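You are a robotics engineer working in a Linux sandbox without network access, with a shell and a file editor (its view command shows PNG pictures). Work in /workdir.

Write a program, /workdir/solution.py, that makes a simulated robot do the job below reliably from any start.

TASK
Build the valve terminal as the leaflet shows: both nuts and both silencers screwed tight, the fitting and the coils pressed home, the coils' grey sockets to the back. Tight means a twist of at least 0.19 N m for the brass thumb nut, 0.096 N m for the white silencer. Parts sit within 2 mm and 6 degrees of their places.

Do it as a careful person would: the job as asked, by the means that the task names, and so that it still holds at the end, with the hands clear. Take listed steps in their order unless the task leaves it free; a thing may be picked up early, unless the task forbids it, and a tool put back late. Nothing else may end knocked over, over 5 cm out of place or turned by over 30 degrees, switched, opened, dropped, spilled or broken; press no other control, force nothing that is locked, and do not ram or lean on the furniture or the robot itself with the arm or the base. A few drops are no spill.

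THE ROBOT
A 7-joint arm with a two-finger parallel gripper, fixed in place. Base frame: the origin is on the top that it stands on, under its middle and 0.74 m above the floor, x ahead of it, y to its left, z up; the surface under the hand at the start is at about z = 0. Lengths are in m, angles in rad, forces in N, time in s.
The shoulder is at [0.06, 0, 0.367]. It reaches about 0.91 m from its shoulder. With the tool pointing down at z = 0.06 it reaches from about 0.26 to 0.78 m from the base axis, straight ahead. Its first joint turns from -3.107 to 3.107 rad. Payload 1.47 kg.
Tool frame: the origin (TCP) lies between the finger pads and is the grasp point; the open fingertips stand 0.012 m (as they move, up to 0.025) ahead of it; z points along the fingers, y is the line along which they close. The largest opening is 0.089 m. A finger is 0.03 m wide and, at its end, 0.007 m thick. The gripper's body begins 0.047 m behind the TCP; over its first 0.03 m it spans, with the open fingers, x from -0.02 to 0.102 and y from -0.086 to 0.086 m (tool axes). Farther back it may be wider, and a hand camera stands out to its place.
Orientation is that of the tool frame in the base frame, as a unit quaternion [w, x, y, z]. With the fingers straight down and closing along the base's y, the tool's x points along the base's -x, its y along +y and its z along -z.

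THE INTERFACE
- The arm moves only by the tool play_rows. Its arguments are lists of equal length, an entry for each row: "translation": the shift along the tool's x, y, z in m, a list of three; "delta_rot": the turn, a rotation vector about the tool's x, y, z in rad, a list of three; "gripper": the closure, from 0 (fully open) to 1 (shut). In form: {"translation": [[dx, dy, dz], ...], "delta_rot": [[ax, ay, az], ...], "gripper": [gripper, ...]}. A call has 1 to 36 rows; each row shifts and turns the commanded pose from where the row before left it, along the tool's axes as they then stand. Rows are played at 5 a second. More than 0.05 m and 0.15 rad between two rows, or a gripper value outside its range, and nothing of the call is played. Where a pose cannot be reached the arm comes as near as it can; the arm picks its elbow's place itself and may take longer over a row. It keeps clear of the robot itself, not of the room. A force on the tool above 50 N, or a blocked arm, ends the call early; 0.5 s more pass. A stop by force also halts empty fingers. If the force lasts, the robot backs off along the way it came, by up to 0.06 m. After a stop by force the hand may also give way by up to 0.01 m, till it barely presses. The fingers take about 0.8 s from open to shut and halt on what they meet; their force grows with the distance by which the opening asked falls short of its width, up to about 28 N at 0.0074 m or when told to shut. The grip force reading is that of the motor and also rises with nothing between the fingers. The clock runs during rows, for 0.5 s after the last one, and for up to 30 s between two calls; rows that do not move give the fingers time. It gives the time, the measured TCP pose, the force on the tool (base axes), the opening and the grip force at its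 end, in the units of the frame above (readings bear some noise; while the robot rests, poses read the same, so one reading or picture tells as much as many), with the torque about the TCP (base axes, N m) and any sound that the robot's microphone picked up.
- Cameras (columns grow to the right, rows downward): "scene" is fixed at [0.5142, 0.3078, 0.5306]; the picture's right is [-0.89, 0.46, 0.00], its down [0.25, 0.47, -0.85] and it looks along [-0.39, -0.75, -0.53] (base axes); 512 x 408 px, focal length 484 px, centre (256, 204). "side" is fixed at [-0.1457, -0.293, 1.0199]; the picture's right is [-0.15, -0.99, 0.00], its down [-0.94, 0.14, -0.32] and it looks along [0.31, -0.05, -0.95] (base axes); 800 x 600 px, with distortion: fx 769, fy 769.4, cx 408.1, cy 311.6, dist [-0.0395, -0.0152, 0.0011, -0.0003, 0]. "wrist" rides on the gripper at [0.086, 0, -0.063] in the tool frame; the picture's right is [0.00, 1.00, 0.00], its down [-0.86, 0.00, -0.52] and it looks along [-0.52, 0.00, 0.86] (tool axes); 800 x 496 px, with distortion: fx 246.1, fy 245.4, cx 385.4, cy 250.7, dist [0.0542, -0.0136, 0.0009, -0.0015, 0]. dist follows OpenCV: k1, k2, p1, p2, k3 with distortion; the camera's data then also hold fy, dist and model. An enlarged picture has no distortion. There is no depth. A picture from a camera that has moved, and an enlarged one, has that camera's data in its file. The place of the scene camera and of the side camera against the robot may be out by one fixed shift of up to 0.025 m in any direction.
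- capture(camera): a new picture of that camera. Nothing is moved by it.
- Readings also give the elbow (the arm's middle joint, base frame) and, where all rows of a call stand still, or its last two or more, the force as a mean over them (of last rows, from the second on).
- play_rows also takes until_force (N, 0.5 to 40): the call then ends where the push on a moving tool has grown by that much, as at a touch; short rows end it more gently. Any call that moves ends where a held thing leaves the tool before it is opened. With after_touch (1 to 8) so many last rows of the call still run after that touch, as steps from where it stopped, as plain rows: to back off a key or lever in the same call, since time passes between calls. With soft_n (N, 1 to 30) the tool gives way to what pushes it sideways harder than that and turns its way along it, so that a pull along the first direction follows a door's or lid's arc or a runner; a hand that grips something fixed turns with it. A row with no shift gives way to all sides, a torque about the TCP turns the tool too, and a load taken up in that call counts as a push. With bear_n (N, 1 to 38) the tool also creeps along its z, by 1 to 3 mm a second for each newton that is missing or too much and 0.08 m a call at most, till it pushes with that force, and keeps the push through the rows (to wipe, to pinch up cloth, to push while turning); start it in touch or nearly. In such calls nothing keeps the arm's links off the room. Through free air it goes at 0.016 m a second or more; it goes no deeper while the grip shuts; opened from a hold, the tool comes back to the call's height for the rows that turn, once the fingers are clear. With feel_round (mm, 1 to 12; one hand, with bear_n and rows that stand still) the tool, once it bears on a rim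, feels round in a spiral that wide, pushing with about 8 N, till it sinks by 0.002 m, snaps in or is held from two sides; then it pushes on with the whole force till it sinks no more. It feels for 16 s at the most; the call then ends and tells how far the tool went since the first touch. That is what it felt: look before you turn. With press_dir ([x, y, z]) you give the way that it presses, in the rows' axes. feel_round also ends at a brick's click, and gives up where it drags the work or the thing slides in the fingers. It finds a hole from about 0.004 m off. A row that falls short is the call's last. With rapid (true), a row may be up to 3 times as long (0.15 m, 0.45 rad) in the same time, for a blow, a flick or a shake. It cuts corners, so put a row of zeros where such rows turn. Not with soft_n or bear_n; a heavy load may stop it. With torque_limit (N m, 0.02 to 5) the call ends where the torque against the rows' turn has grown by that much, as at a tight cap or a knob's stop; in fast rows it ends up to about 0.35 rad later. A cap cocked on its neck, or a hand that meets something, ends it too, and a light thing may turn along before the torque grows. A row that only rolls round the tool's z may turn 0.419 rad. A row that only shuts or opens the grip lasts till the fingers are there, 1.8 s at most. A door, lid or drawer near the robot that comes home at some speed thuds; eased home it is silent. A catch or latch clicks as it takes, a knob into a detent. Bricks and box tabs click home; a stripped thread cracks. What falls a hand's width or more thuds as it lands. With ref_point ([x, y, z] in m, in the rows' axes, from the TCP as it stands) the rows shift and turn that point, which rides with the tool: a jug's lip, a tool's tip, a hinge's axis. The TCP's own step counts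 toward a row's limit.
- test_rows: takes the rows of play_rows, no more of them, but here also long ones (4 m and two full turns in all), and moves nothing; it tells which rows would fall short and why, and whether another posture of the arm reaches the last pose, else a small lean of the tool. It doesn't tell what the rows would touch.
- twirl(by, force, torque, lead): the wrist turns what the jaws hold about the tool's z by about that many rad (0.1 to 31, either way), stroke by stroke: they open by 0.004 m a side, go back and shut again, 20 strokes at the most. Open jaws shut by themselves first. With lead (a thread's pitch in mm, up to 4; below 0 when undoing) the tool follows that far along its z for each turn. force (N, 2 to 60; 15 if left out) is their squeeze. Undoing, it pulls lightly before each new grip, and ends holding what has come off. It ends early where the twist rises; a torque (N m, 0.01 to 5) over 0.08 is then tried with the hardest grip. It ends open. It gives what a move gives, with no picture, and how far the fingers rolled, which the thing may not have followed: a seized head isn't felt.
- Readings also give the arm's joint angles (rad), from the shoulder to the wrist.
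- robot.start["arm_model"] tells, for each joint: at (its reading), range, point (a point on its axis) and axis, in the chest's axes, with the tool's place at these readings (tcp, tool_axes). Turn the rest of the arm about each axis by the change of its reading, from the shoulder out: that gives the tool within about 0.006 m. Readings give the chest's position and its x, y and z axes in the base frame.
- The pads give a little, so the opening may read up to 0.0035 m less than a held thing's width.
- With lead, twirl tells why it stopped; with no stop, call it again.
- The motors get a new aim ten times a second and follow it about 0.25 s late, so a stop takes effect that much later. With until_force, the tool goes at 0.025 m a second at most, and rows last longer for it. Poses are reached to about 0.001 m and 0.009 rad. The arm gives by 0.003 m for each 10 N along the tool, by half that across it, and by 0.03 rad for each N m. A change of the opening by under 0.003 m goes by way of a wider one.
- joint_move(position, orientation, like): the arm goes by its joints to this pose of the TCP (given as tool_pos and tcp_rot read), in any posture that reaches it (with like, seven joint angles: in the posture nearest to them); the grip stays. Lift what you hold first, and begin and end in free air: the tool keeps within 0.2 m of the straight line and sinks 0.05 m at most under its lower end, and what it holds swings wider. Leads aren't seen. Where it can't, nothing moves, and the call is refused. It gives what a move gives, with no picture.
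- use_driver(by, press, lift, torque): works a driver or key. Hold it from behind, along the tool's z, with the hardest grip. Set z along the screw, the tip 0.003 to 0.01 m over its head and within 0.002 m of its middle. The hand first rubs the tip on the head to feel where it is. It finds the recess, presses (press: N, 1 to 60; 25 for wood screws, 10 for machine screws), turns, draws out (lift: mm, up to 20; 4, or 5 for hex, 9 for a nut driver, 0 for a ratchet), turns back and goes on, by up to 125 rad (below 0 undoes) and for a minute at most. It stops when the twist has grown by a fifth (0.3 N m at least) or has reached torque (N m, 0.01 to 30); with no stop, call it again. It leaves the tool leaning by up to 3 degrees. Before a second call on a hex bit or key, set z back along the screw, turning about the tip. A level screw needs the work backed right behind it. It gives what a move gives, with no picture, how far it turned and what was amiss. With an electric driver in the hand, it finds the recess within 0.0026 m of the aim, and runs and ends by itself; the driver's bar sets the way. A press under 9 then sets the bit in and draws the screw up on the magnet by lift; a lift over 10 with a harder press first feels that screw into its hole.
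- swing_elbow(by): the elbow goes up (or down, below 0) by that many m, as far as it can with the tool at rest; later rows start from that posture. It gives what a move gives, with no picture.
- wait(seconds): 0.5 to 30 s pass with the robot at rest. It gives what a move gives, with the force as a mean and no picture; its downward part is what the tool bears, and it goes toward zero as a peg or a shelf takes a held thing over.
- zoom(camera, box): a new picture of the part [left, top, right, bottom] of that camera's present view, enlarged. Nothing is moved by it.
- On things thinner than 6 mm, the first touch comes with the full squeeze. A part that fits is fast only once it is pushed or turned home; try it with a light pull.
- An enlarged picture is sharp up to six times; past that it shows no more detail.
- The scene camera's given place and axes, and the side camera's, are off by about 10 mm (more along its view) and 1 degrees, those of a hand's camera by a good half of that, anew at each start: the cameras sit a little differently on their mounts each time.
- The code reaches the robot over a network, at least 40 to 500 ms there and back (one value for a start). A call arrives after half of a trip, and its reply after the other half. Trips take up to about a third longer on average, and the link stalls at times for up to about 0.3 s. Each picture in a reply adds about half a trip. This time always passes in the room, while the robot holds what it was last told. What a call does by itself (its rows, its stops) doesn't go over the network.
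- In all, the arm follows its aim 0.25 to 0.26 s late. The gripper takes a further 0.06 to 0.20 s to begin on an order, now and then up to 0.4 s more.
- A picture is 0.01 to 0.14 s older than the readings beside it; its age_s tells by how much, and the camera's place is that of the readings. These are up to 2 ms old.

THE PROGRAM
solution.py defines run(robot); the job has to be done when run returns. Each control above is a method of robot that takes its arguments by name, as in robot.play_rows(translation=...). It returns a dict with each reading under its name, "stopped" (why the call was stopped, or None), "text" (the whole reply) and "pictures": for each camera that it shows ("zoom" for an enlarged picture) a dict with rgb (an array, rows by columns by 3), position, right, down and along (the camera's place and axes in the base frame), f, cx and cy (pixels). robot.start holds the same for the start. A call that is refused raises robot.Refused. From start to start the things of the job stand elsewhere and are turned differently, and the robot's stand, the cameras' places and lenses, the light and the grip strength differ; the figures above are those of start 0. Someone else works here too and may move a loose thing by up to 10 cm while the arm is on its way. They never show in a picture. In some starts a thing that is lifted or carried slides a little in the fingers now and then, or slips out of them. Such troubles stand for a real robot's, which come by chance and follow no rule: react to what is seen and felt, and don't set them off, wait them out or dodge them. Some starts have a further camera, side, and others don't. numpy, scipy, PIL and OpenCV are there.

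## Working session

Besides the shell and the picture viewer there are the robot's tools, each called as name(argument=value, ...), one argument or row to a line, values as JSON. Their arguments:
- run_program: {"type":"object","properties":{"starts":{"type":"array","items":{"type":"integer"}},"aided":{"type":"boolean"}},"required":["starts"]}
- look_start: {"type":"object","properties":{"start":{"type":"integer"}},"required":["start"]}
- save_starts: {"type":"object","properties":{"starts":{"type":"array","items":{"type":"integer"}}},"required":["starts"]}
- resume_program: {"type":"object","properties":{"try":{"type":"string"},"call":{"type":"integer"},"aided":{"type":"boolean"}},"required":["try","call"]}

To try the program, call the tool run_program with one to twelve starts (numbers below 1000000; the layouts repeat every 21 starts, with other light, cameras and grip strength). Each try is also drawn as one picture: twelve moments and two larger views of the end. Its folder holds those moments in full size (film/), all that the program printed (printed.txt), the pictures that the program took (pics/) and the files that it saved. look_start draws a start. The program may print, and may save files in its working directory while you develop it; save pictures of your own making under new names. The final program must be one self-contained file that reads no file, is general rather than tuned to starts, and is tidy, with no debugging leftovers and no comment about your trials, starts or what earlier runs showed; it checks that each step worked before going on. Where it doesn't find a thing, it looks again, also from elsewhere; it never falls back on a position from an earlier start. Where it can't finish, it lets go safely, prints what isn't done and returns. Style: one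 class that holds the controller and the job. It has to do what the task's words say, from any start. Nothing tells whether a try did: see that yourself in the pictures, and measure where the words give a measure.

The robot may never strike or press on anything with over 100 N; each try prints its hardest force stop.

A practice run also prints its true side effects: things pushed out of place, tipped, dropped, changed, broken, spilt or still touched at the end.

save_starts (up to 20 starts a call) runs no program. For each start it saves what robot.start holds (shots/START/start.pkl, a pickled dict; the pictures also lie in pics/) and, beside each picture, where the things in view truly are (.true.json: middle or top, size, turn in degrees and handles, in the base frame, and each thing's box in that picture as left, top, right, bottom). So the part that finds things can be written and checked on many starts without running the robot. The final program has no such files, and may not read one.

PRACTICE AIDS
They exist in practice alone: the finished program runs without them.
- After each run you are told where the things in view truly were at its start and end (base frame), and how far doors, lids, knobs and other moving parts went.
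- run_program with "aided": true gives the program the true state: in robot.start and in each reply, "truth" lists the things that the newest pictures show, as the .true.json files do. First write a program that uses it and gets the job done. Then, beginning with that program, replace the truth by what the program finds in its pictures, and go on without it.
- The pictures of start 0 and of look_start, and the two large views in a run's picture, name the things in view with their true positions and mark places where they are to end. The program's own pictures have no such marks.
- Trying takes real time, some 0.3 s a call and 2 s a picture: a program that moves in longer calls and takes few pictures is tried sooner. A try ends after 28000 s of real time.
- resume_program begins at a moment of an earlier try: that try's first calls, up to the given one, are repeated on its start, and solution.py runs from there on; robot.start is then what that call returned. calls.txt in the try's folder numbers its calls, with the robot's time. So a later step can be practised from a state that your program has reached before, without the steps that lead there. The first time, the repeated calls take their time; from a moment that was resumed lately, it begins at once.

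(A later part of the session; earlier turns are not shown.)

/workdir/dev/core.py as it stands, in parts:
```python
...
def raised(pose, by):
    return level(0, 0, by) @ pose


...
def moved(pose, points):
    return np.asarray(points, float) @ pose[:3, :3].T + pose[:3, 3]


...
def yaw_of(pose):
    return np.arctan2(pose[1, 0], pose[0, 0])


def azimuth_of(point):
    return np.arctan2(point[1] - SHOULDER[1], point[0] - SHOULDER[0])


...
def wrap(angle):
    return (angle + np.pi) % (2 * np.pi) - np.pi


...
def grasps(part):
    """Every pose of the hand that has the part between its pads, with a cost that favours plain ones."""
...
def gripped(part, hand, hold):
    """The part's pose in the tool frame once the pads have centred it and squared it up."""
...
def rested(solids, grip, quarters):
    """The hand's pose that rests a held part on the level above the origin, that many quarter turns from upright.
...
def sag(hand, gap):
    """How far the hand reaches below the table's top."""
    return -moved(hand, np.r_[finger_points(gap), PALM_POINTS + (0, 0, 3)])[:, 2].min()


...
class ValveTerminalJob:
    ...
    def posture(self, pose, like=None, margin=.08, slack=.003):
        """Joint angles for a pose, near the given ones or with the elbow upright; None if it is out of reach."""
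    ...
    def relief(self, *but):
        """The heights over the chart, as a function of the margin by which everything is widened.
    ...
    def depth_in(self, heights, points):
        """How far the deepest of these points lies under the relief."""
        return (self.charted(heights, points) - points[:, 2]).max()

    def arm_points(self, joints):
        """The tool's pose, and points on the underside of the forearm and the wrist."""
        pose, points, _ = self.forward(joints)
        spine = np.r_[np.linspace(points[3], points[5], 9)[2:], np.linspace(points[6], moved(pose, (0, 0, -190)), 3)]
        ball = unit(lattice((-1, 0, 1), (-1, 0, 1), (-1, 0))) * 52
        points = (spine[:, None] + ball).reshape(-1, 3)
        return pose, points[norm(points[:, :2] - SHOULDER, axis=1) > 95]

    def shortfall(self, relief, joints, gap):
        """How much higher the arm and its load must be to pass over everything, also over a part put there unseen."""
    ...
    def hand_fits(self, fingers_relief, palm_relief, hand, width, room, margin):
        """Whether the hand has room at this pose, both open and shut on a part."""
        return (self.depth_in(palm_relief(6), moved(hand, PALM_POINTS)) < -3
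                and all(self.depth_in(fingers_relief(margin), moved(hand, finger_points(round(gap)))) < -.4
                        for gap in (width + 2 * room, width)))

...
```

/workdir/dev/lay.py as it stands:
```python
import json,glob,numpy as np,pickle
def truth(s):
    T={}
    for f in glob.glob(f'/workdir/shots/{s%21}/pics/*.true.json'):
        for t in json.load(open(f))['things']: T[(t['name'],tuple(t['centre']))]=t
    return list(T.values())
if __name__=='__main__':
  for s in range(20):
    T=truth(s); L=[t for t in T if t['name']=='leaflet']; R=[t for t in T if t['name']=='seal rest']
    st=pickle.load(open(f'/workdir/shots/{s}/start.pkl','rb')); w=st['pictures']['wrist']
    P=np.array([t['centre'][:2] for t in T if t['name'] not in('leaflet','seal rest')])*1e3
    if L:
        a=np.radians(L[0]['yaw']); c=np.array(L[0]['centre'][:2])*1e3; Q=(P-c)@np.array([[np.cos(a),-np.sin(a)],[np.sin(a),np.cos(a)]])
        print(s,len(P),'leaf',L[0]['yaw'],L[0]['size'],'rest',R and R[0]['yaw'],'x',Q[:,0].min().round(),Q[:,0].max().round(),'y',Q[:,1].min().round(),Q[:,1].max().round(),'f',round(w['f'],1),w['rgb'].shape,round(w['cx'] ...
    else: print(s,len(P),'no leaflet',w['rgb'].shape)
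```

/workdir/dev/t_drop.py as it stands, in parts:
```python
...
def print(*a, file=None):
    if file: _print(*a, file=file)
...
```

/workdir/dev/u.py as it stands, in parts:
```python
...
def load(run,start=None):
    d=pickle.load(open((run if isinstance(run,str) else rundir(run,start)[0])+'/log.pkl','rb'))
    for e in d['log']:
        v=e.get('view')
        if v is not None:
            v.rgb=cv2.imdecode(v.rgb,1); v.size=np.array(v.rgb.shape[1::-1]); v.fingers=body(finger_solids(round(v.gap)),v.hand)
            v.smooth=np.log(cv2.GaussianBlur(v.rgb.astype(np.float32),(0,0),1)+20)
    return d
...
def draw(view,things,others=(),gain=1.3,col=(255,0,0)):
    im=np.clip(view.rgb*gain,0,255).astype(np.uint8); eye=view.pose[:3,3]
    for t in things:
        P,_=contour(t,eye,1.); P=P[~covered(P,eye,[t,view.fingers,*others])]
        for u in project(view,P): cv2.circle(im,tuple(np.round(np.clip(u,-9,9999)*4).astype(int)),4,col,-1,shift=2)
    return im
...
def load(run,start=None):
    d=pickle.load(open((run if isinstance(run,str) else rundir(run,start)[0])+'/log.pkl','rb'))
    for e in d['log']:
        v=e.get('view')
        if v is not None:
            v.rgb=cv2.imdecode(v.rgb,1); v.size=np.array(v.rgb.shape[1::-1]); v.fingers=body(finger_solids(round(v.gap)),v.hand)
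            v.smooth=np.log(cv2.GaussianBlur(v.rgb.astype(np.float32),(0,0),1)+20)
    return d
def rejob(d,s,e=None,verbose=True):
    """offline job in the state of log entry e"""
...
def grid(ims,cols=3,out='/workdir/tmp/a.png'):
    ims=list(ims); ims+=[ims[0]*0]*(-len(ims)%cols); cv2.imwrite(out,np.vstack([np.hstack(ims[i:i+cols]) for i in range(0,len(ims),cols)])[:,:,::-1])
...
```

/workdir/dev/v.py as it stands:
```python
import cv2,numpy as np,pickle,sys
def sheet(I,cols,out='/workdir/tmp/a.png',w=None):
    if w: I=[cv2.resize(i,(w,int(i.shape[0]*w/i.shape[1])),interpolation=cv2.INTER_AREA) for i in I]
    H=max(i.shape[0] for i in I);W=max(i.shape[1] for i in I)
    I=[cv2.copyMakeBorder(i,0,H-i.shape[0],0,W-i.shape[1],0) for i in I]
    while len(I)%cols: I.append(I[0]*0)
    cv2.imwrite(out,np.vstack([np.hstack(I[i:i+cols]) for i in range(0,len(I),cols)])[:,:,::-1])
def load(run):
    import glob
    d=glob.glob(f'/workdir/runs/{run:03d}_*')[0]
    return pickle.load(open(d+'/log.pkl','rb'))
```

run_program(
  starts=[0,4,6,8,16,17],
  aided=true,
)

```text
start 0: the program ran to its end; ended at 2732 s after 1060 calls; force stops 0; side effects: none; picture: runs/030_start0/film.png
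truly, at the start (base frame, m): green seal plate middle [0.239, -0.03, 0.018], turned -92.0 degrees; blue valve middle [0.259, -0.215, 0.029], turned 26.0 degrees; green seal plate middle [0.237, -0.084, 0.018], turned -92.0 degrees; red valve middle [0.11, -0.339, 0.029], turned -48.0 degrees; green seal plate middle [0.235, -0.138, 0.018], turned -92.0 degrees; yellow valve middle [0.379, -0.047, 0.029], turned 53.0 degrees; clamp bar middle [0.302, -0.344, 0.006], turned -92.0 degrees; black solenoid coil middle [0.051, -0.396, 0.013], turned 88.0 degrees; black solenoid coil middle [0.353, -0.318, 0.013], turned 76.0 degrees; black solenoid coil middle [0.268, -0.61, 0.013], turned -42.0 degrees; brass thumb nut middle [0.071, -0.512, 0.011], turned 141.0 degrees; brass thumb nut middle [0.194, -0.783, 0.011], turned 69.0 degrees; white silencer middle [0.259, -0.337, 0.022], turned -40.0 degrees; white silencer middle [0.294, -0.473, 0.022], turned 24.0 degrees; blue supply fitting middle [-0.015, -0.595, 0.014], turned -1.0 degrees; leaflet middle [0.498, -0.381, 0.133], turned -93.0 degrees
truly, at the end (base frame, m): green seal plate middle [0.2, -0.381, 0.032], turned -90.0 degrees; blue valve middle [0.2, -0.305, 0.062], turned -90.0 degrees; green seal plate middle [0.2, -0.343, 0.032], turned -90.0 degrees; red valve middle [0.2, -0.343, 0.062], turned -90.0 degrees; green seal plate middle [0.2, -0.305, 0.032], turned -90.0 degrees; yellow valve middle [0.2, -0.38, 0.062], turned -90.0 degrees; clamp bar middle [0.186, -0.343, 0.069], turned -90.0 degrees; black solenoid coil middle [0.051, -0.396, 0.013], turned 88.0 degrees; black solenoid coil middle [0.353, -0.318, 0.013], turned 76.0 degrees; black solenoid coil middle [0.268, -0.61, 0.013],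 turned -42.0 degrees; brass thumb nut middle [0.187, -0.277, 0.086], turned 129.0 degrees; brass thumb nut middle [0.058, -0.871, 0.011], turned -179.0 degrees; white silencer middle [0.259, -0.337, 0.022], turned -40.0 degrees; white silencer middle [0.294, -0.473, 0.022], turned 24.0 degrees; blue supply fitting middle [0.221, -0.275, 0.035], turned 66.0 degrees; fitting holder middle [0.17, -0.598, 0.007], turned -90.0 degrees
CAP
nut:ok/1 real 2702 cpu 1359

start 4: the program ran to its end; ended at 1810 s after 942 calls; force stops 0; side effects: none; picture: runs/030_start4/film.png
truly, at the start (base frame, m): green seal plate middle [0.302, 0.078, 0.018], turned -48.0 degrees; blue valve middle [0.352, -0.236, 0.029], turned 115.0 degrees; green seal plate middle [0.338, 0.038, 0.018], turned -48.0 degrees; red valve middle [0.269, 0.167, 0.029], turned -179.0 degrees; green seal plate middle [0.374, -0.003, 0.018], turned -48.0 degrees; yellow valve middle [0.336, -0.113, 0.029], turned -166.0 degrees; clamp bar middle [0.564, -0.023, 0.006], turned 141.0 degrees; black solenoid coil middle [0.522, -0.343, 0.013], turned -15.0 degrees; black solenoid coil middle [0.492, -0.292, 0.013], turned -8.0 degrees; black solenoid coil middle [0.652, -0.495, 0.013], turned 94.0 degrees; brass thumb nut middle [0.419, -0.278, 0.011], turned -126.0 degrees; brass thumb nut middle [0.632, -0.164, 0.011], turned -99.0 degrees; white silencer middle [0.72, -0.499, 0.022], turned -114.0 degrees; white silencer middle [0.584, -0.402, 0.022], turned 28.0 degrees; blue supply fitting middle [0.594, -0.284, 0.018], turned -82.0 degrees
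truly, at the end (base frame, m): green seal plate middle [0.552, -0.198, 0.032], turned -45.0 degrees; blue valve middle [0.498, -0.144, 0.062], turned -44.0 degrees; green seal plate middle [0.525, -0.171, 0.032], turned -45.0 degrees; red valve middle [0.525, -0.171, 0.062], turned -44.0 degrees; green seal plate middle [0.499, -0.144, 0.032], turned -45.0 degrees; yellow valve middle [0.552, -0.198, 0.062], turned -44.0 degrees; clamp bar middle [0.516, -0.181, 0.069], turned 136.0 degrees; black solenoid coil middle [0.513, -0.129, 0.076], turned -44.0 degrees; black solenoid coil middle [0.539, -0.156, 0.076], turned -44.0 degrees; black solenoid coil middle [0.567, -0.183, 0.076], turned -45.0 degrees; brass thumb nut middle [0.469, -0.134, 0.086], turned -121.0 degrees; brass thumb nut middle [0.563, -0.227, 0.086], turned 174.0 degrees; white silencer middle [0.72, -0.499, 0.022], turned -114.0 degrees; white silencer middle [0.584, -0.402, 0.022], turned 28.0 degrees; blue supply fitting middle [0.492, -0.108, 0.035], turned 7.0 degrees; fitting holder middle [0.684, -0.373, 0.007], turned -45.0 degrees
nut:ok/1 nut:ok/1 coil:ok/2 coil:ok/1 coil:ok/1 real 1312 cpu 215

start 6: the program ran to its end; ended at 3741 s after 2063 calls; force stops 0; side effects: none; picture: runs/030_start6/film.png
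truly, at the start (base frame, m): green seal plate middle [0.197, 0.093, 0.018], turned -21.0 degrees; blue valve middle [0.396, 0.005, 0.029], turned -148.0 degrees; green seal plate middle [0.248, 0.074, 0.018], turned -21.0 degrees; red valve middle [0.252, -0.162, 0.029], turned -129.0 degrees; green seal plate middle [0.298, 0.054, 0.018], turned -21.0 degrees; yellow valve middle [0.39, -0.268, 0.029], turned -117.0 degrees; clamp bar middle [0.51, -0.052, 0.006], turned 164.0 degrees; black solenoid coil middle [0.639, -0.174, 0.013], turned 86.0 degrees; black solenoid coil middle [0.509, -0.453, 0.013], turned -69.0 degrees; black solenoid coil middle [0.661, -0.307, 0.013], turned -176.0 degrees; brass thumb nut middle [0.726, -0.448, 0.011], turned -132.0 degrees; brass thumb nut middle [0.479, -0.356, 0.011], turned -84.0 degrees; white silencer middle [0.684, -0.417, 0.022], turned -109.0 degrees; white silencer middle [0.782, -0.333, 0.022], turned -89.0 degrees; blue supply fitting middle [0.616, -0.123, 0.014], turned -101.0 degrees; fitting holder middle [0.578, -0.337, 0.007], turned -45.0 degrees
truly, at the end (base frame, m): green seal plate middle [0.446, -0.164, 0.032], turned -45.0 degrees; blue valve middle [0.392, -0.109, 0.062], turned -45.0 degrees; green seal plate middle [0.419, -0.136, 0.032], turned -45.0 degrees; red valve middle [0.419, -0.136, 0.062], turned -44.0 degrees; green seal plate middle [0.393, -0.109, 0.032], turned -45.0 degrees; yellow valve middle [0.447, -0.163, 0.062], turned -45.0 degrees; clamp bar middle [0.411, -0.145, 0.069], turned 135.0 degrees; black solenoid coil middle [0.406, -0.094, 0.076], turned -44.0 degrees; black solenoid coil middle [0.462, -0.148, 0.076], turned 135.0 degrees; black solenoid coil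 middle [0.434, -0.122, 0.076], turned 135.0 degrees; brass thumb nut middle [0.457, -0.192, 0.086], turned -150.0 degrees; brass thumb nut middle [0.363, -0.098, 0.086], turned -78.0 degrees; white silencer middle [0.684, -0.417, 0.022], turned -109.0 degrees; white silencer middle [0.782, -0.333, 0.022], turned -89.0 degrees; blue supply fitting middle [0.386, -0.073, 0.035], turned -56.0 degrees; leaflet middle [0.632, 0.064, 0.133], turned -44.0 degrees
CAP
coil:ok/1 coil:FAIL/14 real 2700 cpu 583

start 8: the program ran to its end; ended at 1187 s after 593 calls; force stops 0; side effects: none; picture: runs/030_start8/film.png
truly, at the start (base frame, m): green seal plate middle [0.642, 0.302, 0.018], turned -125.0 degrees; blue valve middle [0.764, 0.21, 0.029], turned -120.0 degrees; green seal plate middle [0.612, 0.258, 0.018], turned -125.0 degrees; red valve middle [0.34, 0.124, 0.029], turned 57.0 degrees; green seal plate middle [0.581, 0.213, 0.018], turned -125.0 degrees; yellow valve middle [0.458, -0.04, 0.029], turned 136.0 degrees; clamp bar middle [0.66, 0.122, 0.006], turned -152.0 degrees; black solenoid coil middle [0.315, -0.164, 0.013], turned 123.0 degrees; black solenoid coil middle [0.401, -0.151, 0.013], turned -75.0 degrees; black solenoid coil middle [0.285, 0.102, 0.013], turned 38.0 degrees; brass thumb nut middle [0.529, -0.003, 0.011], turned 98.0 degrees; brass thumb nut middle [0.369, -0.212, 0.011], turned 34.0 degrees; white silencer middle [0.241, -0.326, 0.022], turned -137.0 degrees; white silencer middle [0.45, -0.107, 0.022], turned 100.0 degrees; blue supply fitting middle [0.279, -0.113, 0.014], turned -49.0 degrees; seal rest middle [0.612, 0.258, 0.008], turned -125.0 degrees
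truly, at the end (base frame, m): green seal plate middle [0.367, 0.014, 0.032], turned -135.0 degrees; blue valve middle [0.421, 0.068, 0.062], turned -135.0 degrees; green seal plate middle [0.395, 0.041, 0.032], turned -135.0 degrees; red valve middle [0.395, 0.041, 0.062], turned -135.0 degrees; green seal plate middle [0.421, 0.068, 0.032], turned -135.0 degrees; yellow valve middle [0.367, 0.014, 0.062], turned -134.0 degrees; clamp bar middle [0.385, 0.05, 0.069], turned -135.0 degrees; black solenoid coil middle [0.436, 0.053, 0.076], turned -135.0 degrees; black solenoid coil middle [0.382, 0.0, 0.076], turned -135.0 degrees; black solenoid coil middle [0.41, 0.026, 0.076], turned -135.0 degrees; brass thumb nut middle [0.432, 0.097, 0.086], turned 107.0 degrees; brass thumb nut middle [0.338, 0.003, 0.086], turned 14.0 degrees; white silencer middle [0.241, -0.326, 0.022], turned -137.0 degrees; white silencer middle [0.45, -0.107, 0.022], turned 100.0 degrees; blue supply fitting middle [0.457, 0.074, 0.035], turned -48.0 degrees; fitting holder middle [0.193, -0.118, 0.007], turned -135.0 degrees
nut:ok/1 nut:ok/1 coil:ok/1 coil:ok/1 coil:ok/1 real 884 cpu 150

start 16: the program ran to its end; ended at 960 s after 529 calls; force stops 0; side effects: none; picture: runs/030_start16/film.png
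truly, at the start (base frame, m): green seal plate middle [0.206, 0.055, 0.018], turned -93.0 degrees; blue valve middle [0.37, 0.075, 0.029], turned -9.0 degrees; green seal plate middle [0.203, 0.001, 0.018], turned -93.0 degrees; red valve middle [0.047, -0.284, 0.029], turned -151.0 degrees; green seal plate middle [0.2, -0.053, 0.018], turned -93.0 degrees; yellow valve middle [0.088, -0.389, 0.029], turned -62.0 degrees; clamp bar middle [0.373, -0.193, 0.006], turned 89.0 degrees; black solenoid coil middle [0.254, -0.669, 0.013], turned 76.0 degrees; black solenoid coil middle [0.309, -0.645, 0.013], turned 136.0 degrees; black solenoid coil middle [0.048, -0.543, 0.013], turned -46.0 degrees; brass thumb nut middle [0.245, -0.468, 0.011], turned -36.0 degrees; brass thumb nut middle [0.296, -0.23, 0.011], turned 166.0 degrees; white silencer middle [0.105, -0.527, 0.022], turned -95.0 degrees; white silencer middle [0.297, -0.524, 0.022], turned 64.0 degrees; blue supply fitting middle [0.295, -0.352, 0.014], turned 97.0 degrees; fitting holder middle [0.17, -0.548, 0.007], turned -90.0 degrees
truly, at the end (base frame, m): green seal plate middle [0.2, -0.331, 0.032], turned -90.0 degrees; blue valve middle [0.2, -0.255, 0.062], turned -89.0 degrees; green seal plate middle [0.2, -0.293, 0.032], turned -90.0 degrees; red valve middle [0.2, -0.292, 0.062], turned -90.0 degrees; green seal plate middle [0.2, -0.254, 0.032], turned -90.0 degrees; yellow valve middle [0.2, -0.331, 0.062], turned -90.0 degrees; clamp bar middle [0.188, -0.293, 0.069], turned 90.0 degrees; black solenoid coil middle [0.254, -0.669, 0.013], turned 76.0 degrees; black solenoid coil middle [0.309, -0.645, 0.013], turned 136.0 degrees; black solenoid coil middle [0.048, -0.543, 0.013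], turned -46.0 degrees; brass thumb nut middle [0.245, -0.468, 0.011], turned -36.0 degrees; brass thumb nut middle [0.296, -0.23, 0.011], turned 166.0 degrees; white silencer middle [0.105, -0.527, 0.022], turned -95.0 degrees; white silencer middle [0.297, -0.524, 0.022], turned 64.0 degrees; blue supply fitting middle [0.221, -0.224, 0.035], turned 143.0 degrees; fitting holder middle [0.17, -0.548, 0.007], turned -90.0 degrees
blue valve:ok/1 red valve:ok/1 yellow valve:ok/1 bar:ok/1 real 726 cpu 170

start 17: the program ran to its end; ended at 3925 s after 1936 calls; force stops 0; side effects: none; picture: runs/030_start17/film.png
truly, at the start (base frame, m): green seal plate middle [0.312, 0.129, 0.018], turned -15.0 degrees; blue valve middle [0.303, 0.315, 0.029], turned 69.0 degrees; green seal plate middle [0.364, 0.115, 0.018], turned -15.0 degrees; red valve middle [0.38, -0.19, 0.029], turned -26.0 degrees; green seal plate middle [0.416, 0.101, 0.018], turned -15.0 degrees; yellow valve middle [0.184, -0.038, 0.029], turned 103.0 degrees; clamp bar middle [0.498, 0.012, 0.006], turned -104.0 degrees; black solenoid coil middle [0.733, -0.156, 0.013], turned 54.0 degrees; black solenoid coil middle [0.688, -0.276, 0.013], turned 52.0 degrees; black solenoid coil middle [0.718, -0.348, 0.013], turned 94.0 degrees; brass thumb nut middle [0.411, -0.265, 0.011], turned -42.0 degrees; brass thumb nut middle [0.8, -0.211, 0.011], turned -1.0 degrees; white silencer middle [0.626, -0.085, 0.022], turned 137.0 degrees; white silencer middle [0.617, -0.199, 0.022], turned 95.0 degrees; blue supply fitting middle [0.52, -0.362, 0.014], turned -109.0 degrees; seal rest middle [0.364, 0.115, 0.008], turned -15.0 degrees
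truly, at the end (base frame, m): green seal plate middle [0.482, -0.127, 0.032], turned -46.0 degrees; blue valve middle [0.427, -0.074, 0.062], turned -44.0 degrees; green seal plate middle [0.455, -0.1, 0.032], turned -45.0 degrees; red valve middle [0.455, -0.1, 0.062], turned -44.0 degrees; green seal plate middle [0.428, -0.074, 0.032], turned -46.0 degrees; yellow valve middle [0.482, -0.127, 0.062], turned -45.0 degrees; clamp bar middle [0.446, -0.11, 0.069], turned 135.0 degrees; black solenoid coil middle [0.468, -0.084, 0.076], turned 149.0 degrees; black solenoid coil middle [0.442, -0.059, 0.076], turned -44.0 degrees; black solenoid coil middle [0.497, -0.113, 0.076], turned 131.0 degrees; brass thumb nut middle [0.398, -0.063, 0.086], turned -36.0 degrees; brass thumb nut middle [0.492, -0.156, 0.086], turned -17.0 degrees; white silencer middle [0.626, -0.085, 0.022], turned 137.0 degrees; white silencer middle [0.617, -0.199, 0.022], turned 95.0 degrees; blue supply fitting middle [0.421, -0.038, 0.035], turned -42.0 degrees; fitting holder middle [0.614, -0.302, 0.007], turned -45.0 degrees
CAP
coil:ok/2 coil:FAIL/14 real 2701 cpu 595
```

```bash
cd /workdir && for s in 6 17; do echo == $s; grep -E "TROUBLE|SHOVE|FELT|no route|plan coil|set down|LOCATE|PRESSED|held coil" runs/030_start$s/trace.txt | awk -F'[][]' '$2>950' | cut -c1-105 | head -52; done
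```

```text
== 6
[960] set down coil [ 418.75 -310.81   -0.58] 1.0
[968] plan coil -6.972 -1 pitch 0.0 roll 0 side 6 room 7 width 22.6
[983] held coil [ 6.49  0.   39.93] gap 22.8
[1018] PRESSED coil -0.936 [-0.9, 0.7, 2.4] False
[1019] TROUBLE the coil does not snap in and has to be turned over 
[1035] LOCATE coil [407.07 -93.07  76.47] 178.424 1.175 -0.727 4 45
[1063] LOCATE coil [406.98 -93.14  76.54] 177.931 1.374 -0.776 4 45
[1063] plan coil 21.003 1 pitch -33.0 roll 0 side 4 room 4.5 width 22.6
[1085] held coil [-6.   0.  10.7] gap 23.2
[1085] plan coil 2.88 0 pitch -33.0 roll 0 side 0 room 7 width 22.6
[1106] set down coil [ 410.97 -306.07   14.06] -0.002
[1122] LOCATE coil [ 420.44 -314.4    17.07] 91.591 1.146 0.336 4 45
[1122] plan coil 4.084 0 pitch -33.0 roll 0 side 0 room 7 width 22.6
[1144] held coil [-15.51   0.    35.01] gap 22.9
[1163] set down coil [ 434.95 -328.62    0.5 ] 1.0
[1171] plan coil -7.598 -1 pitch 0.0 roll 0 side 6 room 7 width 22.6
[1184] held coil [ 6.3  -0.   39.35] gap 22.6
[1219] LOCATE coil [ 660.04 -306.1    13.22] 180.0 1.476 -0.23 4 45
[1219] plan coil 18.625 1 pitch -33.0 roll 0 side 0 room 7 width 33.6
[1242] held coil [-9.45  5.1  11.28] gap 34.0
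[1242] plan coil 3.583 0 pitch -33.0 roll 0 side 0 room 7 width 33.6
[1260] set down coil [ 406.95 -303.24   11.96] 0.001
[1275] LOCATE coil [ 420.57 -307.37   11.84] 92.148 1.312 -0.479 4 45
[1275] plan coil 4.181 0 pitch -33.0 roll 0 side 0 room 7 width 33.6
[1296] held coil [-13.94   5.1   31.85] gap 34.0
[1316] set down coil [ 418.61 -313.02   -0.65] 1.0
[1324] plan coil -9.374 -1 pitch 0.0 roll 0 side 0 room 7 width 22.6
[1338] held coil [-0.36 -0.   38.87] gap 22.8
[1371] PRESSED coil -0.748 [0.0, -0.3, 1.5] False
[1372] TROUBLE the coil does not snap in and has to be turned over 
[1395] LOCATE coil [ 432.92 -119.83   76.22] 180.0 1.293 -0.246 4 45
[1422] LOCATE coil [ 432.96 -119.92   76.22] 180.0 1.324 -0.24 4 45
[1438] SHOVE coil [ 409.38 -152.19  109.82] [ 438.83 -135.19  109.82] 0.524 0.0
[1463] LOCATE coil [ 427.12 -119.1    76.22] 0.0 1.053 -0.639 4 100
[1486] LOCATE coil [ 427.   -119.27   76.22] 0.0 1.175 -0.277 4 100
[1486] plan coil -9.7 -1 pitch 0.0 roll 0 side 0 room 7 width 22.6
[1511] held coil [ 0.48  0.   39.81] gap 23.2
[1517] TROUBLE the coil cannot be put on as it sits in the fingers 
[1531] set down coil [ 383.47 -276.83    2.82] 1.0
[1538] plan coil -10.0 -1 pitch 0.0 roll 0 side 0 room 7 width 22.6
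[1550] held coil [-0.59 -0.   39.25] gap 22.9
[1582] PRESSED coil 0.006 [0.0, 0.1, 2.9] False
[1583] TROUBLE the coil does not snap in and has to be turned over 
[1606] LOCATE coil [ 432.9  -121.07   76.44] 178.261 1.256 -0.707 4 45
[1632] LOCATE coil [ 432.95 -120.94   76.22] 180.0 1.145 -0.109 4 45
[1647] SHOVE coil [ 418.4  -158.12  109.82] [ 442.45 -134.07  109.82] 0.785 0.0
[1667] LOCATE coil [ 425.82 -120.09   76.22] 0.0 1.206 -0.38 4 100
[1667] plan coil -9.824 -1 pitch 0.0 roll 0 side 0 room 7 width 22.6
[1689] held coil [-0.02  0.   39.35] gap 23.1
[1724] PRESSED coil -0.403 [0.1, 0.8, 1.1] False
[1724] TROUBLE the coil does not snap in and has to be turned over 
[1747] LOCATE coil [ 433.09 -120.95   76.22] 180.0 1.245 -0.353 4 45
== 17
[1109] LOCATE coil [ 687.01 -275.62   13.22] 180.0 1.343 0.14 4 45
[1109] plan coil 18.302 1 pitch -33.0 roll 0 side 0 room 7 width 33.6
[1133] held coil [-8.98 -5.1  11.38] gap 34.1
[1133] plan coil 3.583 0 pitch -33.0 roll 0 side 0 room 7 width 33.6
[1155] set down coil [ 441.53 -267.84   15.76] 0.004
[1172] LOCATE coil [ 450.15 -278.85   12.27] 87.874 1.261 -1.608 4 45
[1172] plan coil 6.311 0 pitch -32.607 roll 0 side 0 room 7 width 33.6
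[1196] held coil [-14.4   -5.1   35.32] gap 34.5
[1219] set down coil [ 454.78 -275.49    0.45] 1.0
[1228] plan coil -7.01 -1 pitch 0.0 roll 0 side 6 room 7 width 22.6
[1244] held coil [ 5.91  0.   39.49] gap 22.7
[1286] PRESSED coil -0.508 [-0.7, 0.1, 2.4] False
[1286] TROUBLE the coil does not snap in and has to be turned over 
[1305] LOCATE coil [441.61 -59.71  76.57] 178.109 1.204 -0.718 4 45
[1339] LOCATE coil [441.65 -59.79  76.22] 180.0 1.328 -0.434 4 45
[1339] plan coil 23.459 1 pitch -33.0 roll 0 side 4 room 2.5 width 22.6
[1369] held coil [-6.05  0.   11.28] gap 23.3
[1369] plan coil 2.88 0 pitch -33.0 roll 0 side 0 room 7 width 22.6
[1391] set down coil [ 425.45 -251.56   14.96] 0.002
[1409] LOCATE coil [ 436.69 -258.7    17.73] 94.66 1.089 -1.031 4 45
[1409] plan coil 4.085 0 pitch -33.0 roll 0 side 0 room 7 width 22.6
[1433] held coil [-15.05   0.    34.27] gap 22.8
[1438] TROUBLE the coil slipped out of the fingers 
[1446] plan coil -7.236 -1 pitch 0.0 roll 0 side 6 room 7 width 22.6
[1462] held coil [ 5.84  0.   39.32] gap 22.8
[1499] LOCATE coil [ 732.11 -156.54   13.22] 180.0 1.326 -0.071 4 45
[1499] plan coil 18.372 1 pitch -33.0 roll 0 side 0 room 7 width 33.6
[1523] held coil [-9.24 -5.1  11.75] gap 33.9
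[1523] plan coil 3.583 0 pitch -33.0 roll 0 side 0 room 7 width 33.6
[1544] set down coil [ 425.76 -250.58   11.69] -0.001
[1563] LOCATE coil [ 433.23 -262.19   12.27] 95.104 1.193 -1.781 4 45
[1563] plan coil 12.702 1 pitch 0.0 roll 0 side 0 room 7 width 33.6
[1586] held coil [-17.05  -5.1   20.64] gap 33.8
[1586] plan coil 4.783 0 pitch -33.0 roll 0 side 0 room 7 width 33.6
[1597] set down coil [ 426.36 -251.43   11.2 ] 0.004
[1610] LOCATE coil [ 433.35 -263.38   12.62] 95.512 1.189 -2.639 4 45
[1610] plan coil 12.705 1 pitch 0.0 roll 0 side 0 room 7 width 33.6
[1631] held coil [-17.76  -5.1   20.65] gap 34.0
[1631] plan coil 4.783 0 pitch -33.0 roll 0 side 0 room 7 width 33.6
[1642] set down coil [ 425.25 -251.59   11.05] 0.006
[1656] LOCATE coil [ 433.43 -263.8    11.97] 93.497 1.187 -1.79 4 45
[1656] plan coil 4.18 0 pitch -33.0 roll 0 side 0 room 7 width 33.6
[1679] held coil [-14.67  -5.1   32.17] gap 33.9
[1701] set down coil [ 438.46 -258.54   -0.29] 1.0
[1711] plan coil -9.375 -1 pitch 0.0 roll 0 side 0 room 7 width 22.6
[1726] held coil [ 0.12 -0.   39.44] gap 22.6
[1767] PRESSED coil -0.619 [0.2, 1.1, 2.0] False
[1768] TROUBLE the coil does not snap in and has to be turned over 
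[1793] LOCATE coil [469.03 -86.45  75.51] 178.25 1.342 32.045 4 45
[1821] LOCATE coil [469.01 -86.57  76.44] 178.326 1.394 -0.899 4 45
[1836] SHOVE coil [ 445.42 -118.83  110.58] [ 474.87 -101.83  110.58] 0.524 0.0
[1859] LOCATE coil [462.66 -84.78  76.22] 0.0 1.171 -0.315 4 100
```

```bash
cd /workdir && for s in 0; do echo == $s; grep -E "DROP|TROUBLE|SHOVE|FELT|no route|plan nut|set down|LOCATE|found nut" runs/030_start$s/trace.txt | awk -F'[][]' '$2>450' | cut -c1-105 | head -40; done
```

```text
== 0
[517] plan nut -9.99 -1 pitch 0.0 roll 0 side 0 room 7 width 24.7
[537] DROP above nut [ 188.79 -276.06  101.2 ]
[541] TROUBLE the nut slipped out of the fingers 
[545] found nut 1.722 [ 212.81 -264.91   40.57] 0.036
[565] LOCATE nut [ 206.04 -256.68   42.06] 89.678 1.282 1.132 4 45
[589] LOCATE nut [ 206.29 -256.4    42.08] 89.334 1.445 0.682 4 45
[608] SHOVE nut [ 218.41 -272.56   76.35] [ 209.61 -239.72   76.35] -2.88 0.0
[623] found nut 1.603 [ 209.29 -254.22   41.01] 0.053
[646] LOCATE nut [ 203.32 -245.57   42.18] 88.532 1.431 0.131 4 45
[646] plan nut 17.935 1 pitch 0.0 roll 0 side 11 room 4.5 width 24.7
[666] plan nut 12.0 1 pitch 0.0 roll 0 side 0 room 7 width 24.7
[666] plan nut 12.0 1 pitch 0.0 roll 0 side 0 room 7 width 24.7
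[666] plan nut 12.0 1 pitch 0.0 roll 0 side 0 room 7 width 24.7
[666] plan nut 7.774 0 pitch 57.0 roll 0 side -4 room 7 width 24.7
[680] set down nut [  76.35 -501.72   13.16] -0.002
[694] LOCATE nut [  76.04 -490.43   12.13] 89.968 1.394 -0.089 4 45
[694] plan nut 7.776 0 pitch 57.0 roll 0 side -4 room 7 width 24.7
[739] set down nut [  76.7  -490.88   -0.89] 1.0
[748] plan nut -9.986 -1 pitch 0.0 roll 0 side 0 room 7 width 24.7
[973] plan nut 2.218 0 pitch 25.0 roll 0 side 0 room 7 width 24.7
[992] TROUBLE the nut slipped out of the fingers 
[995] found nut 1.448 [  59.44 -870.64   21.72] -1.0
[1004] LOCATE nut [  59.44 -870.36   10.97] 179.441 1.503 0.423 4 45
[1019] LOCATE nut [  59.6  -870.41   10.98] 179.393 1.525 0.062 4 45
[1058] LOCATE nut [  59.49 -870.33   10.93] 179.632 1.439 0.35 4 45
[1096] LOCATE nut [  59.51 -870.42   11.  ] 179.308 1.466 0.303 4 45
[1136] LOCATE nut [  59.34 -870.19   10.9 ] 179.769 1.475 0.053 4 45
[1174] LOCATE nut [  59.53 -870.31   10.92] 179.645 1.412 -0.588 4 45
[1213] LOCATE nut [  59.6  -870.52   11.12] 178.717 1.396 0.076 4 45
[1252] LOCATE nut [  59.46 -870.25   11.11] 178.761 1.5 -0.22 4 45
[1306] TROUBLE no way was found to take the nut 
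[1316] LOCATE nut [  59.38 -870.21   11.13] 178.683 1.489 -0.357 4 45
[1328] LOCATE nut [  59.44 -870.42   11.11] 178.764 1.458 0.211 4 45
[1366] LOCATE nut [  59.56 -870.42   11.03] 179.154 1.514 0.006 4 45
[1401] LOCATE nut [  59.58 -870.34   11.75] 175.571 1.328 -0.687 4 45
[1436] LOCATE nut [  59.46 -870.27   11.08] 178.909 1.438 -0.357 4 45
[1470] LOCATE nut [  59.46 -870.54   11.13] 178.661 1.433 -0.06 4 45
[1502] LOCATE nut [  59.55 -870.42   11.02] 179.2 1.494 -0.137 4 45
[1537] LOCATE nut [  59.4  -870.48   10.92] 179.684 1.516 0.166 4 45
[1592] TROUBLE no way was found to take the nut 
```

```bash
cd /workdir && grep -E "^\[(98[0-9]|99[0-2])\]" runs/030_start0/full.txt | grep -v -E "guess|view|miss" | cut -c1-130; cat > tmp/q.py <<'EOF'
exec(open('/workdir/dev/u.py').read())
d=load(30,0); E=[e for e in d['log'] if e['tag'][0]=='inspect' and e['clock']>1000]; e=E[1]
j=rejob(d,0,e); p=[p for p in j.loose if p.name=='nut'][0]
H=j.relief()(1); a=cv2.applyColorMap(np.uint8(np.clip(H*2.5,0,255)),cv2.COLORMAP_VIRIDIS)[::-1,:,::-1]
ims=[cv2.resize(draw(e['view'],[]),(660,410)),cv2.resize(np.ascontiguousarray(a[150:950]),(660,410))]
V=[x for x in d['log'] if x['tag'][0]=='view' and x['clock']>990]; ims.append(cv2.resize(draw(V[0]['view'],[]),(660,410)))
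print(moved(inv(j.manifold.pose),p.pose[:3,3]))
grid(ims,3)
EOF
python3 tmp/q.py
```

```text
[981] > play_rows [ 193.64 -773.98   55.36] [0.2, -0.2, -0.7] 39.0 None []
[981] > zoom [ 193.64 -773.98   55.36] [0.2, -0.2, -0.7] 39.0 None []
[981] near nut [-0.    0.13  0.04] 0.76
[982] > joint_move [ 194.   -773.96   55.93] [0.4, 0.5, 0.7] 39.0 None []
[984] > play_rows [ 193.9  -773.96   35.13] [0.4, 0.1, -0.4] 39.0 None []
[984] > joint_move [ 193.7  -773.96   34.43] [-0.4, -0.1, 0.1] 39.0 None []
[986] > play_rows [ 193.7  -774.16   34.43] [-0.3, 0.6, -0.8] 24.9 None []
[987] > play_rows [ 193.7  -774.16   34.43] [0.0, -0.4, 0.3] 24.9 None []
[987] held nut [-6.84  0.   34.78] gap 24.9
[990] > play_rows [ 193.4  -774.16  118.93] [-1.1, 0.2, 0.1] 14.8 stopped in row 3: the held thing left the tool; the commanded po
[992] > play_rows [ 193.4  -774.06  120.03] [0.1, 0.5, -0.1] 28.9 None []
[992] TROUBLE the nut slipped out of the fingers 
[ 528.36 -141.38   21.83]
```

View /workdir/tmp/a.png

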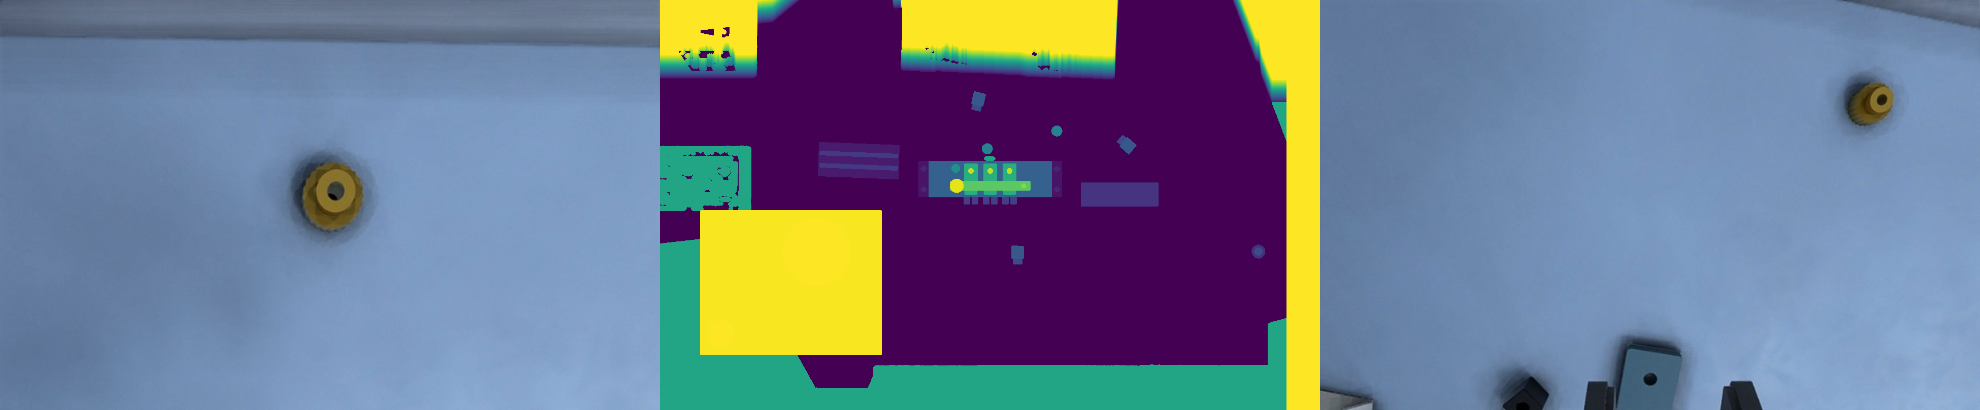

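```bash
cd /workdir && cat > tmp/q.py <<'EOF'
exec(open('/workdir/dev/u.py').read())
from collections import Counter
d=load(30,0); E=[e for e in d['log'] if e['tag'][0]=='inspect' and e['clock']>1000]; e=E[1]
j=rejob(d,0,e); p=[p for p in j.loose if p.name=='nut'][0]; j.reading['clock']=0
ar,wh=j.relief(p),j.relief(); C=Counter(); seen=set()
for cost,g in grasps(p):
    if g.side or g.hold.axis==2: continue
    pitch=round(np.degrees(np.arcsin(g.hand[2,0]))); tw=round(np.degrees(wrap(yaw_of(g.hand)-azimuth_of(p.pose[:3,3]))))
    if abs(tw)>25 or (pitch,tw) in seen or pitch<20: continue
    seen.add((pitch,tw))
    grip=gripped(p,g.hand,g.hold); q=j.posture(g.hand); hs=[]
    if q is not None:
        hs.append(round(j.depth_in(wh(15),j.arm_points(q)[1])))
        for h in (90,145,200,330):
            q=j.posture(raised(g.hand,h-g.hand[2,3]),q)
            if q is None: hs.append(None); break
            hs.append(round(j.shortfall(wh,q,39)))
    print(pitch,tw,j.hand_fits(ar,wh,g.hand,24.7,7,3),hs,[round(sag(rested(p.solids,grip,k),25),1) for k in(1,2)])
EOF
python3 tmp/q.py
```

```text
25 -15 False [] [np.float64(45.5), np.float64(5.3)]
33 -15 False [] [np.float64(28.8), np.float64(6.9)]
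45 -15 False [] [np.float64(2.8), np.float64(8.9)]
57 -15 False [] [np.float64(0.8), np.float64(10.2)]
25 0 False [] [np.float64(45.3), np.float64(5.3)]
33 0 False [] [np.float64(28.6), np.float64(6.9)]
45 0 False [] [np.float64(2.8), np.float64(8.9)]
57 0 False [] [np.float64(0.8), np.float64(10.2)]
25 15 False [] [np.float64(45.2), np.float64(5.3)]
33 15 False [] [np.float64(28.5), np.float64(6.9)]
45 15 False [] [np.float64(2.8), np.float64(8.9)]
57 15 False [] [np.float64(0.8), np.float64(10.2)]
```

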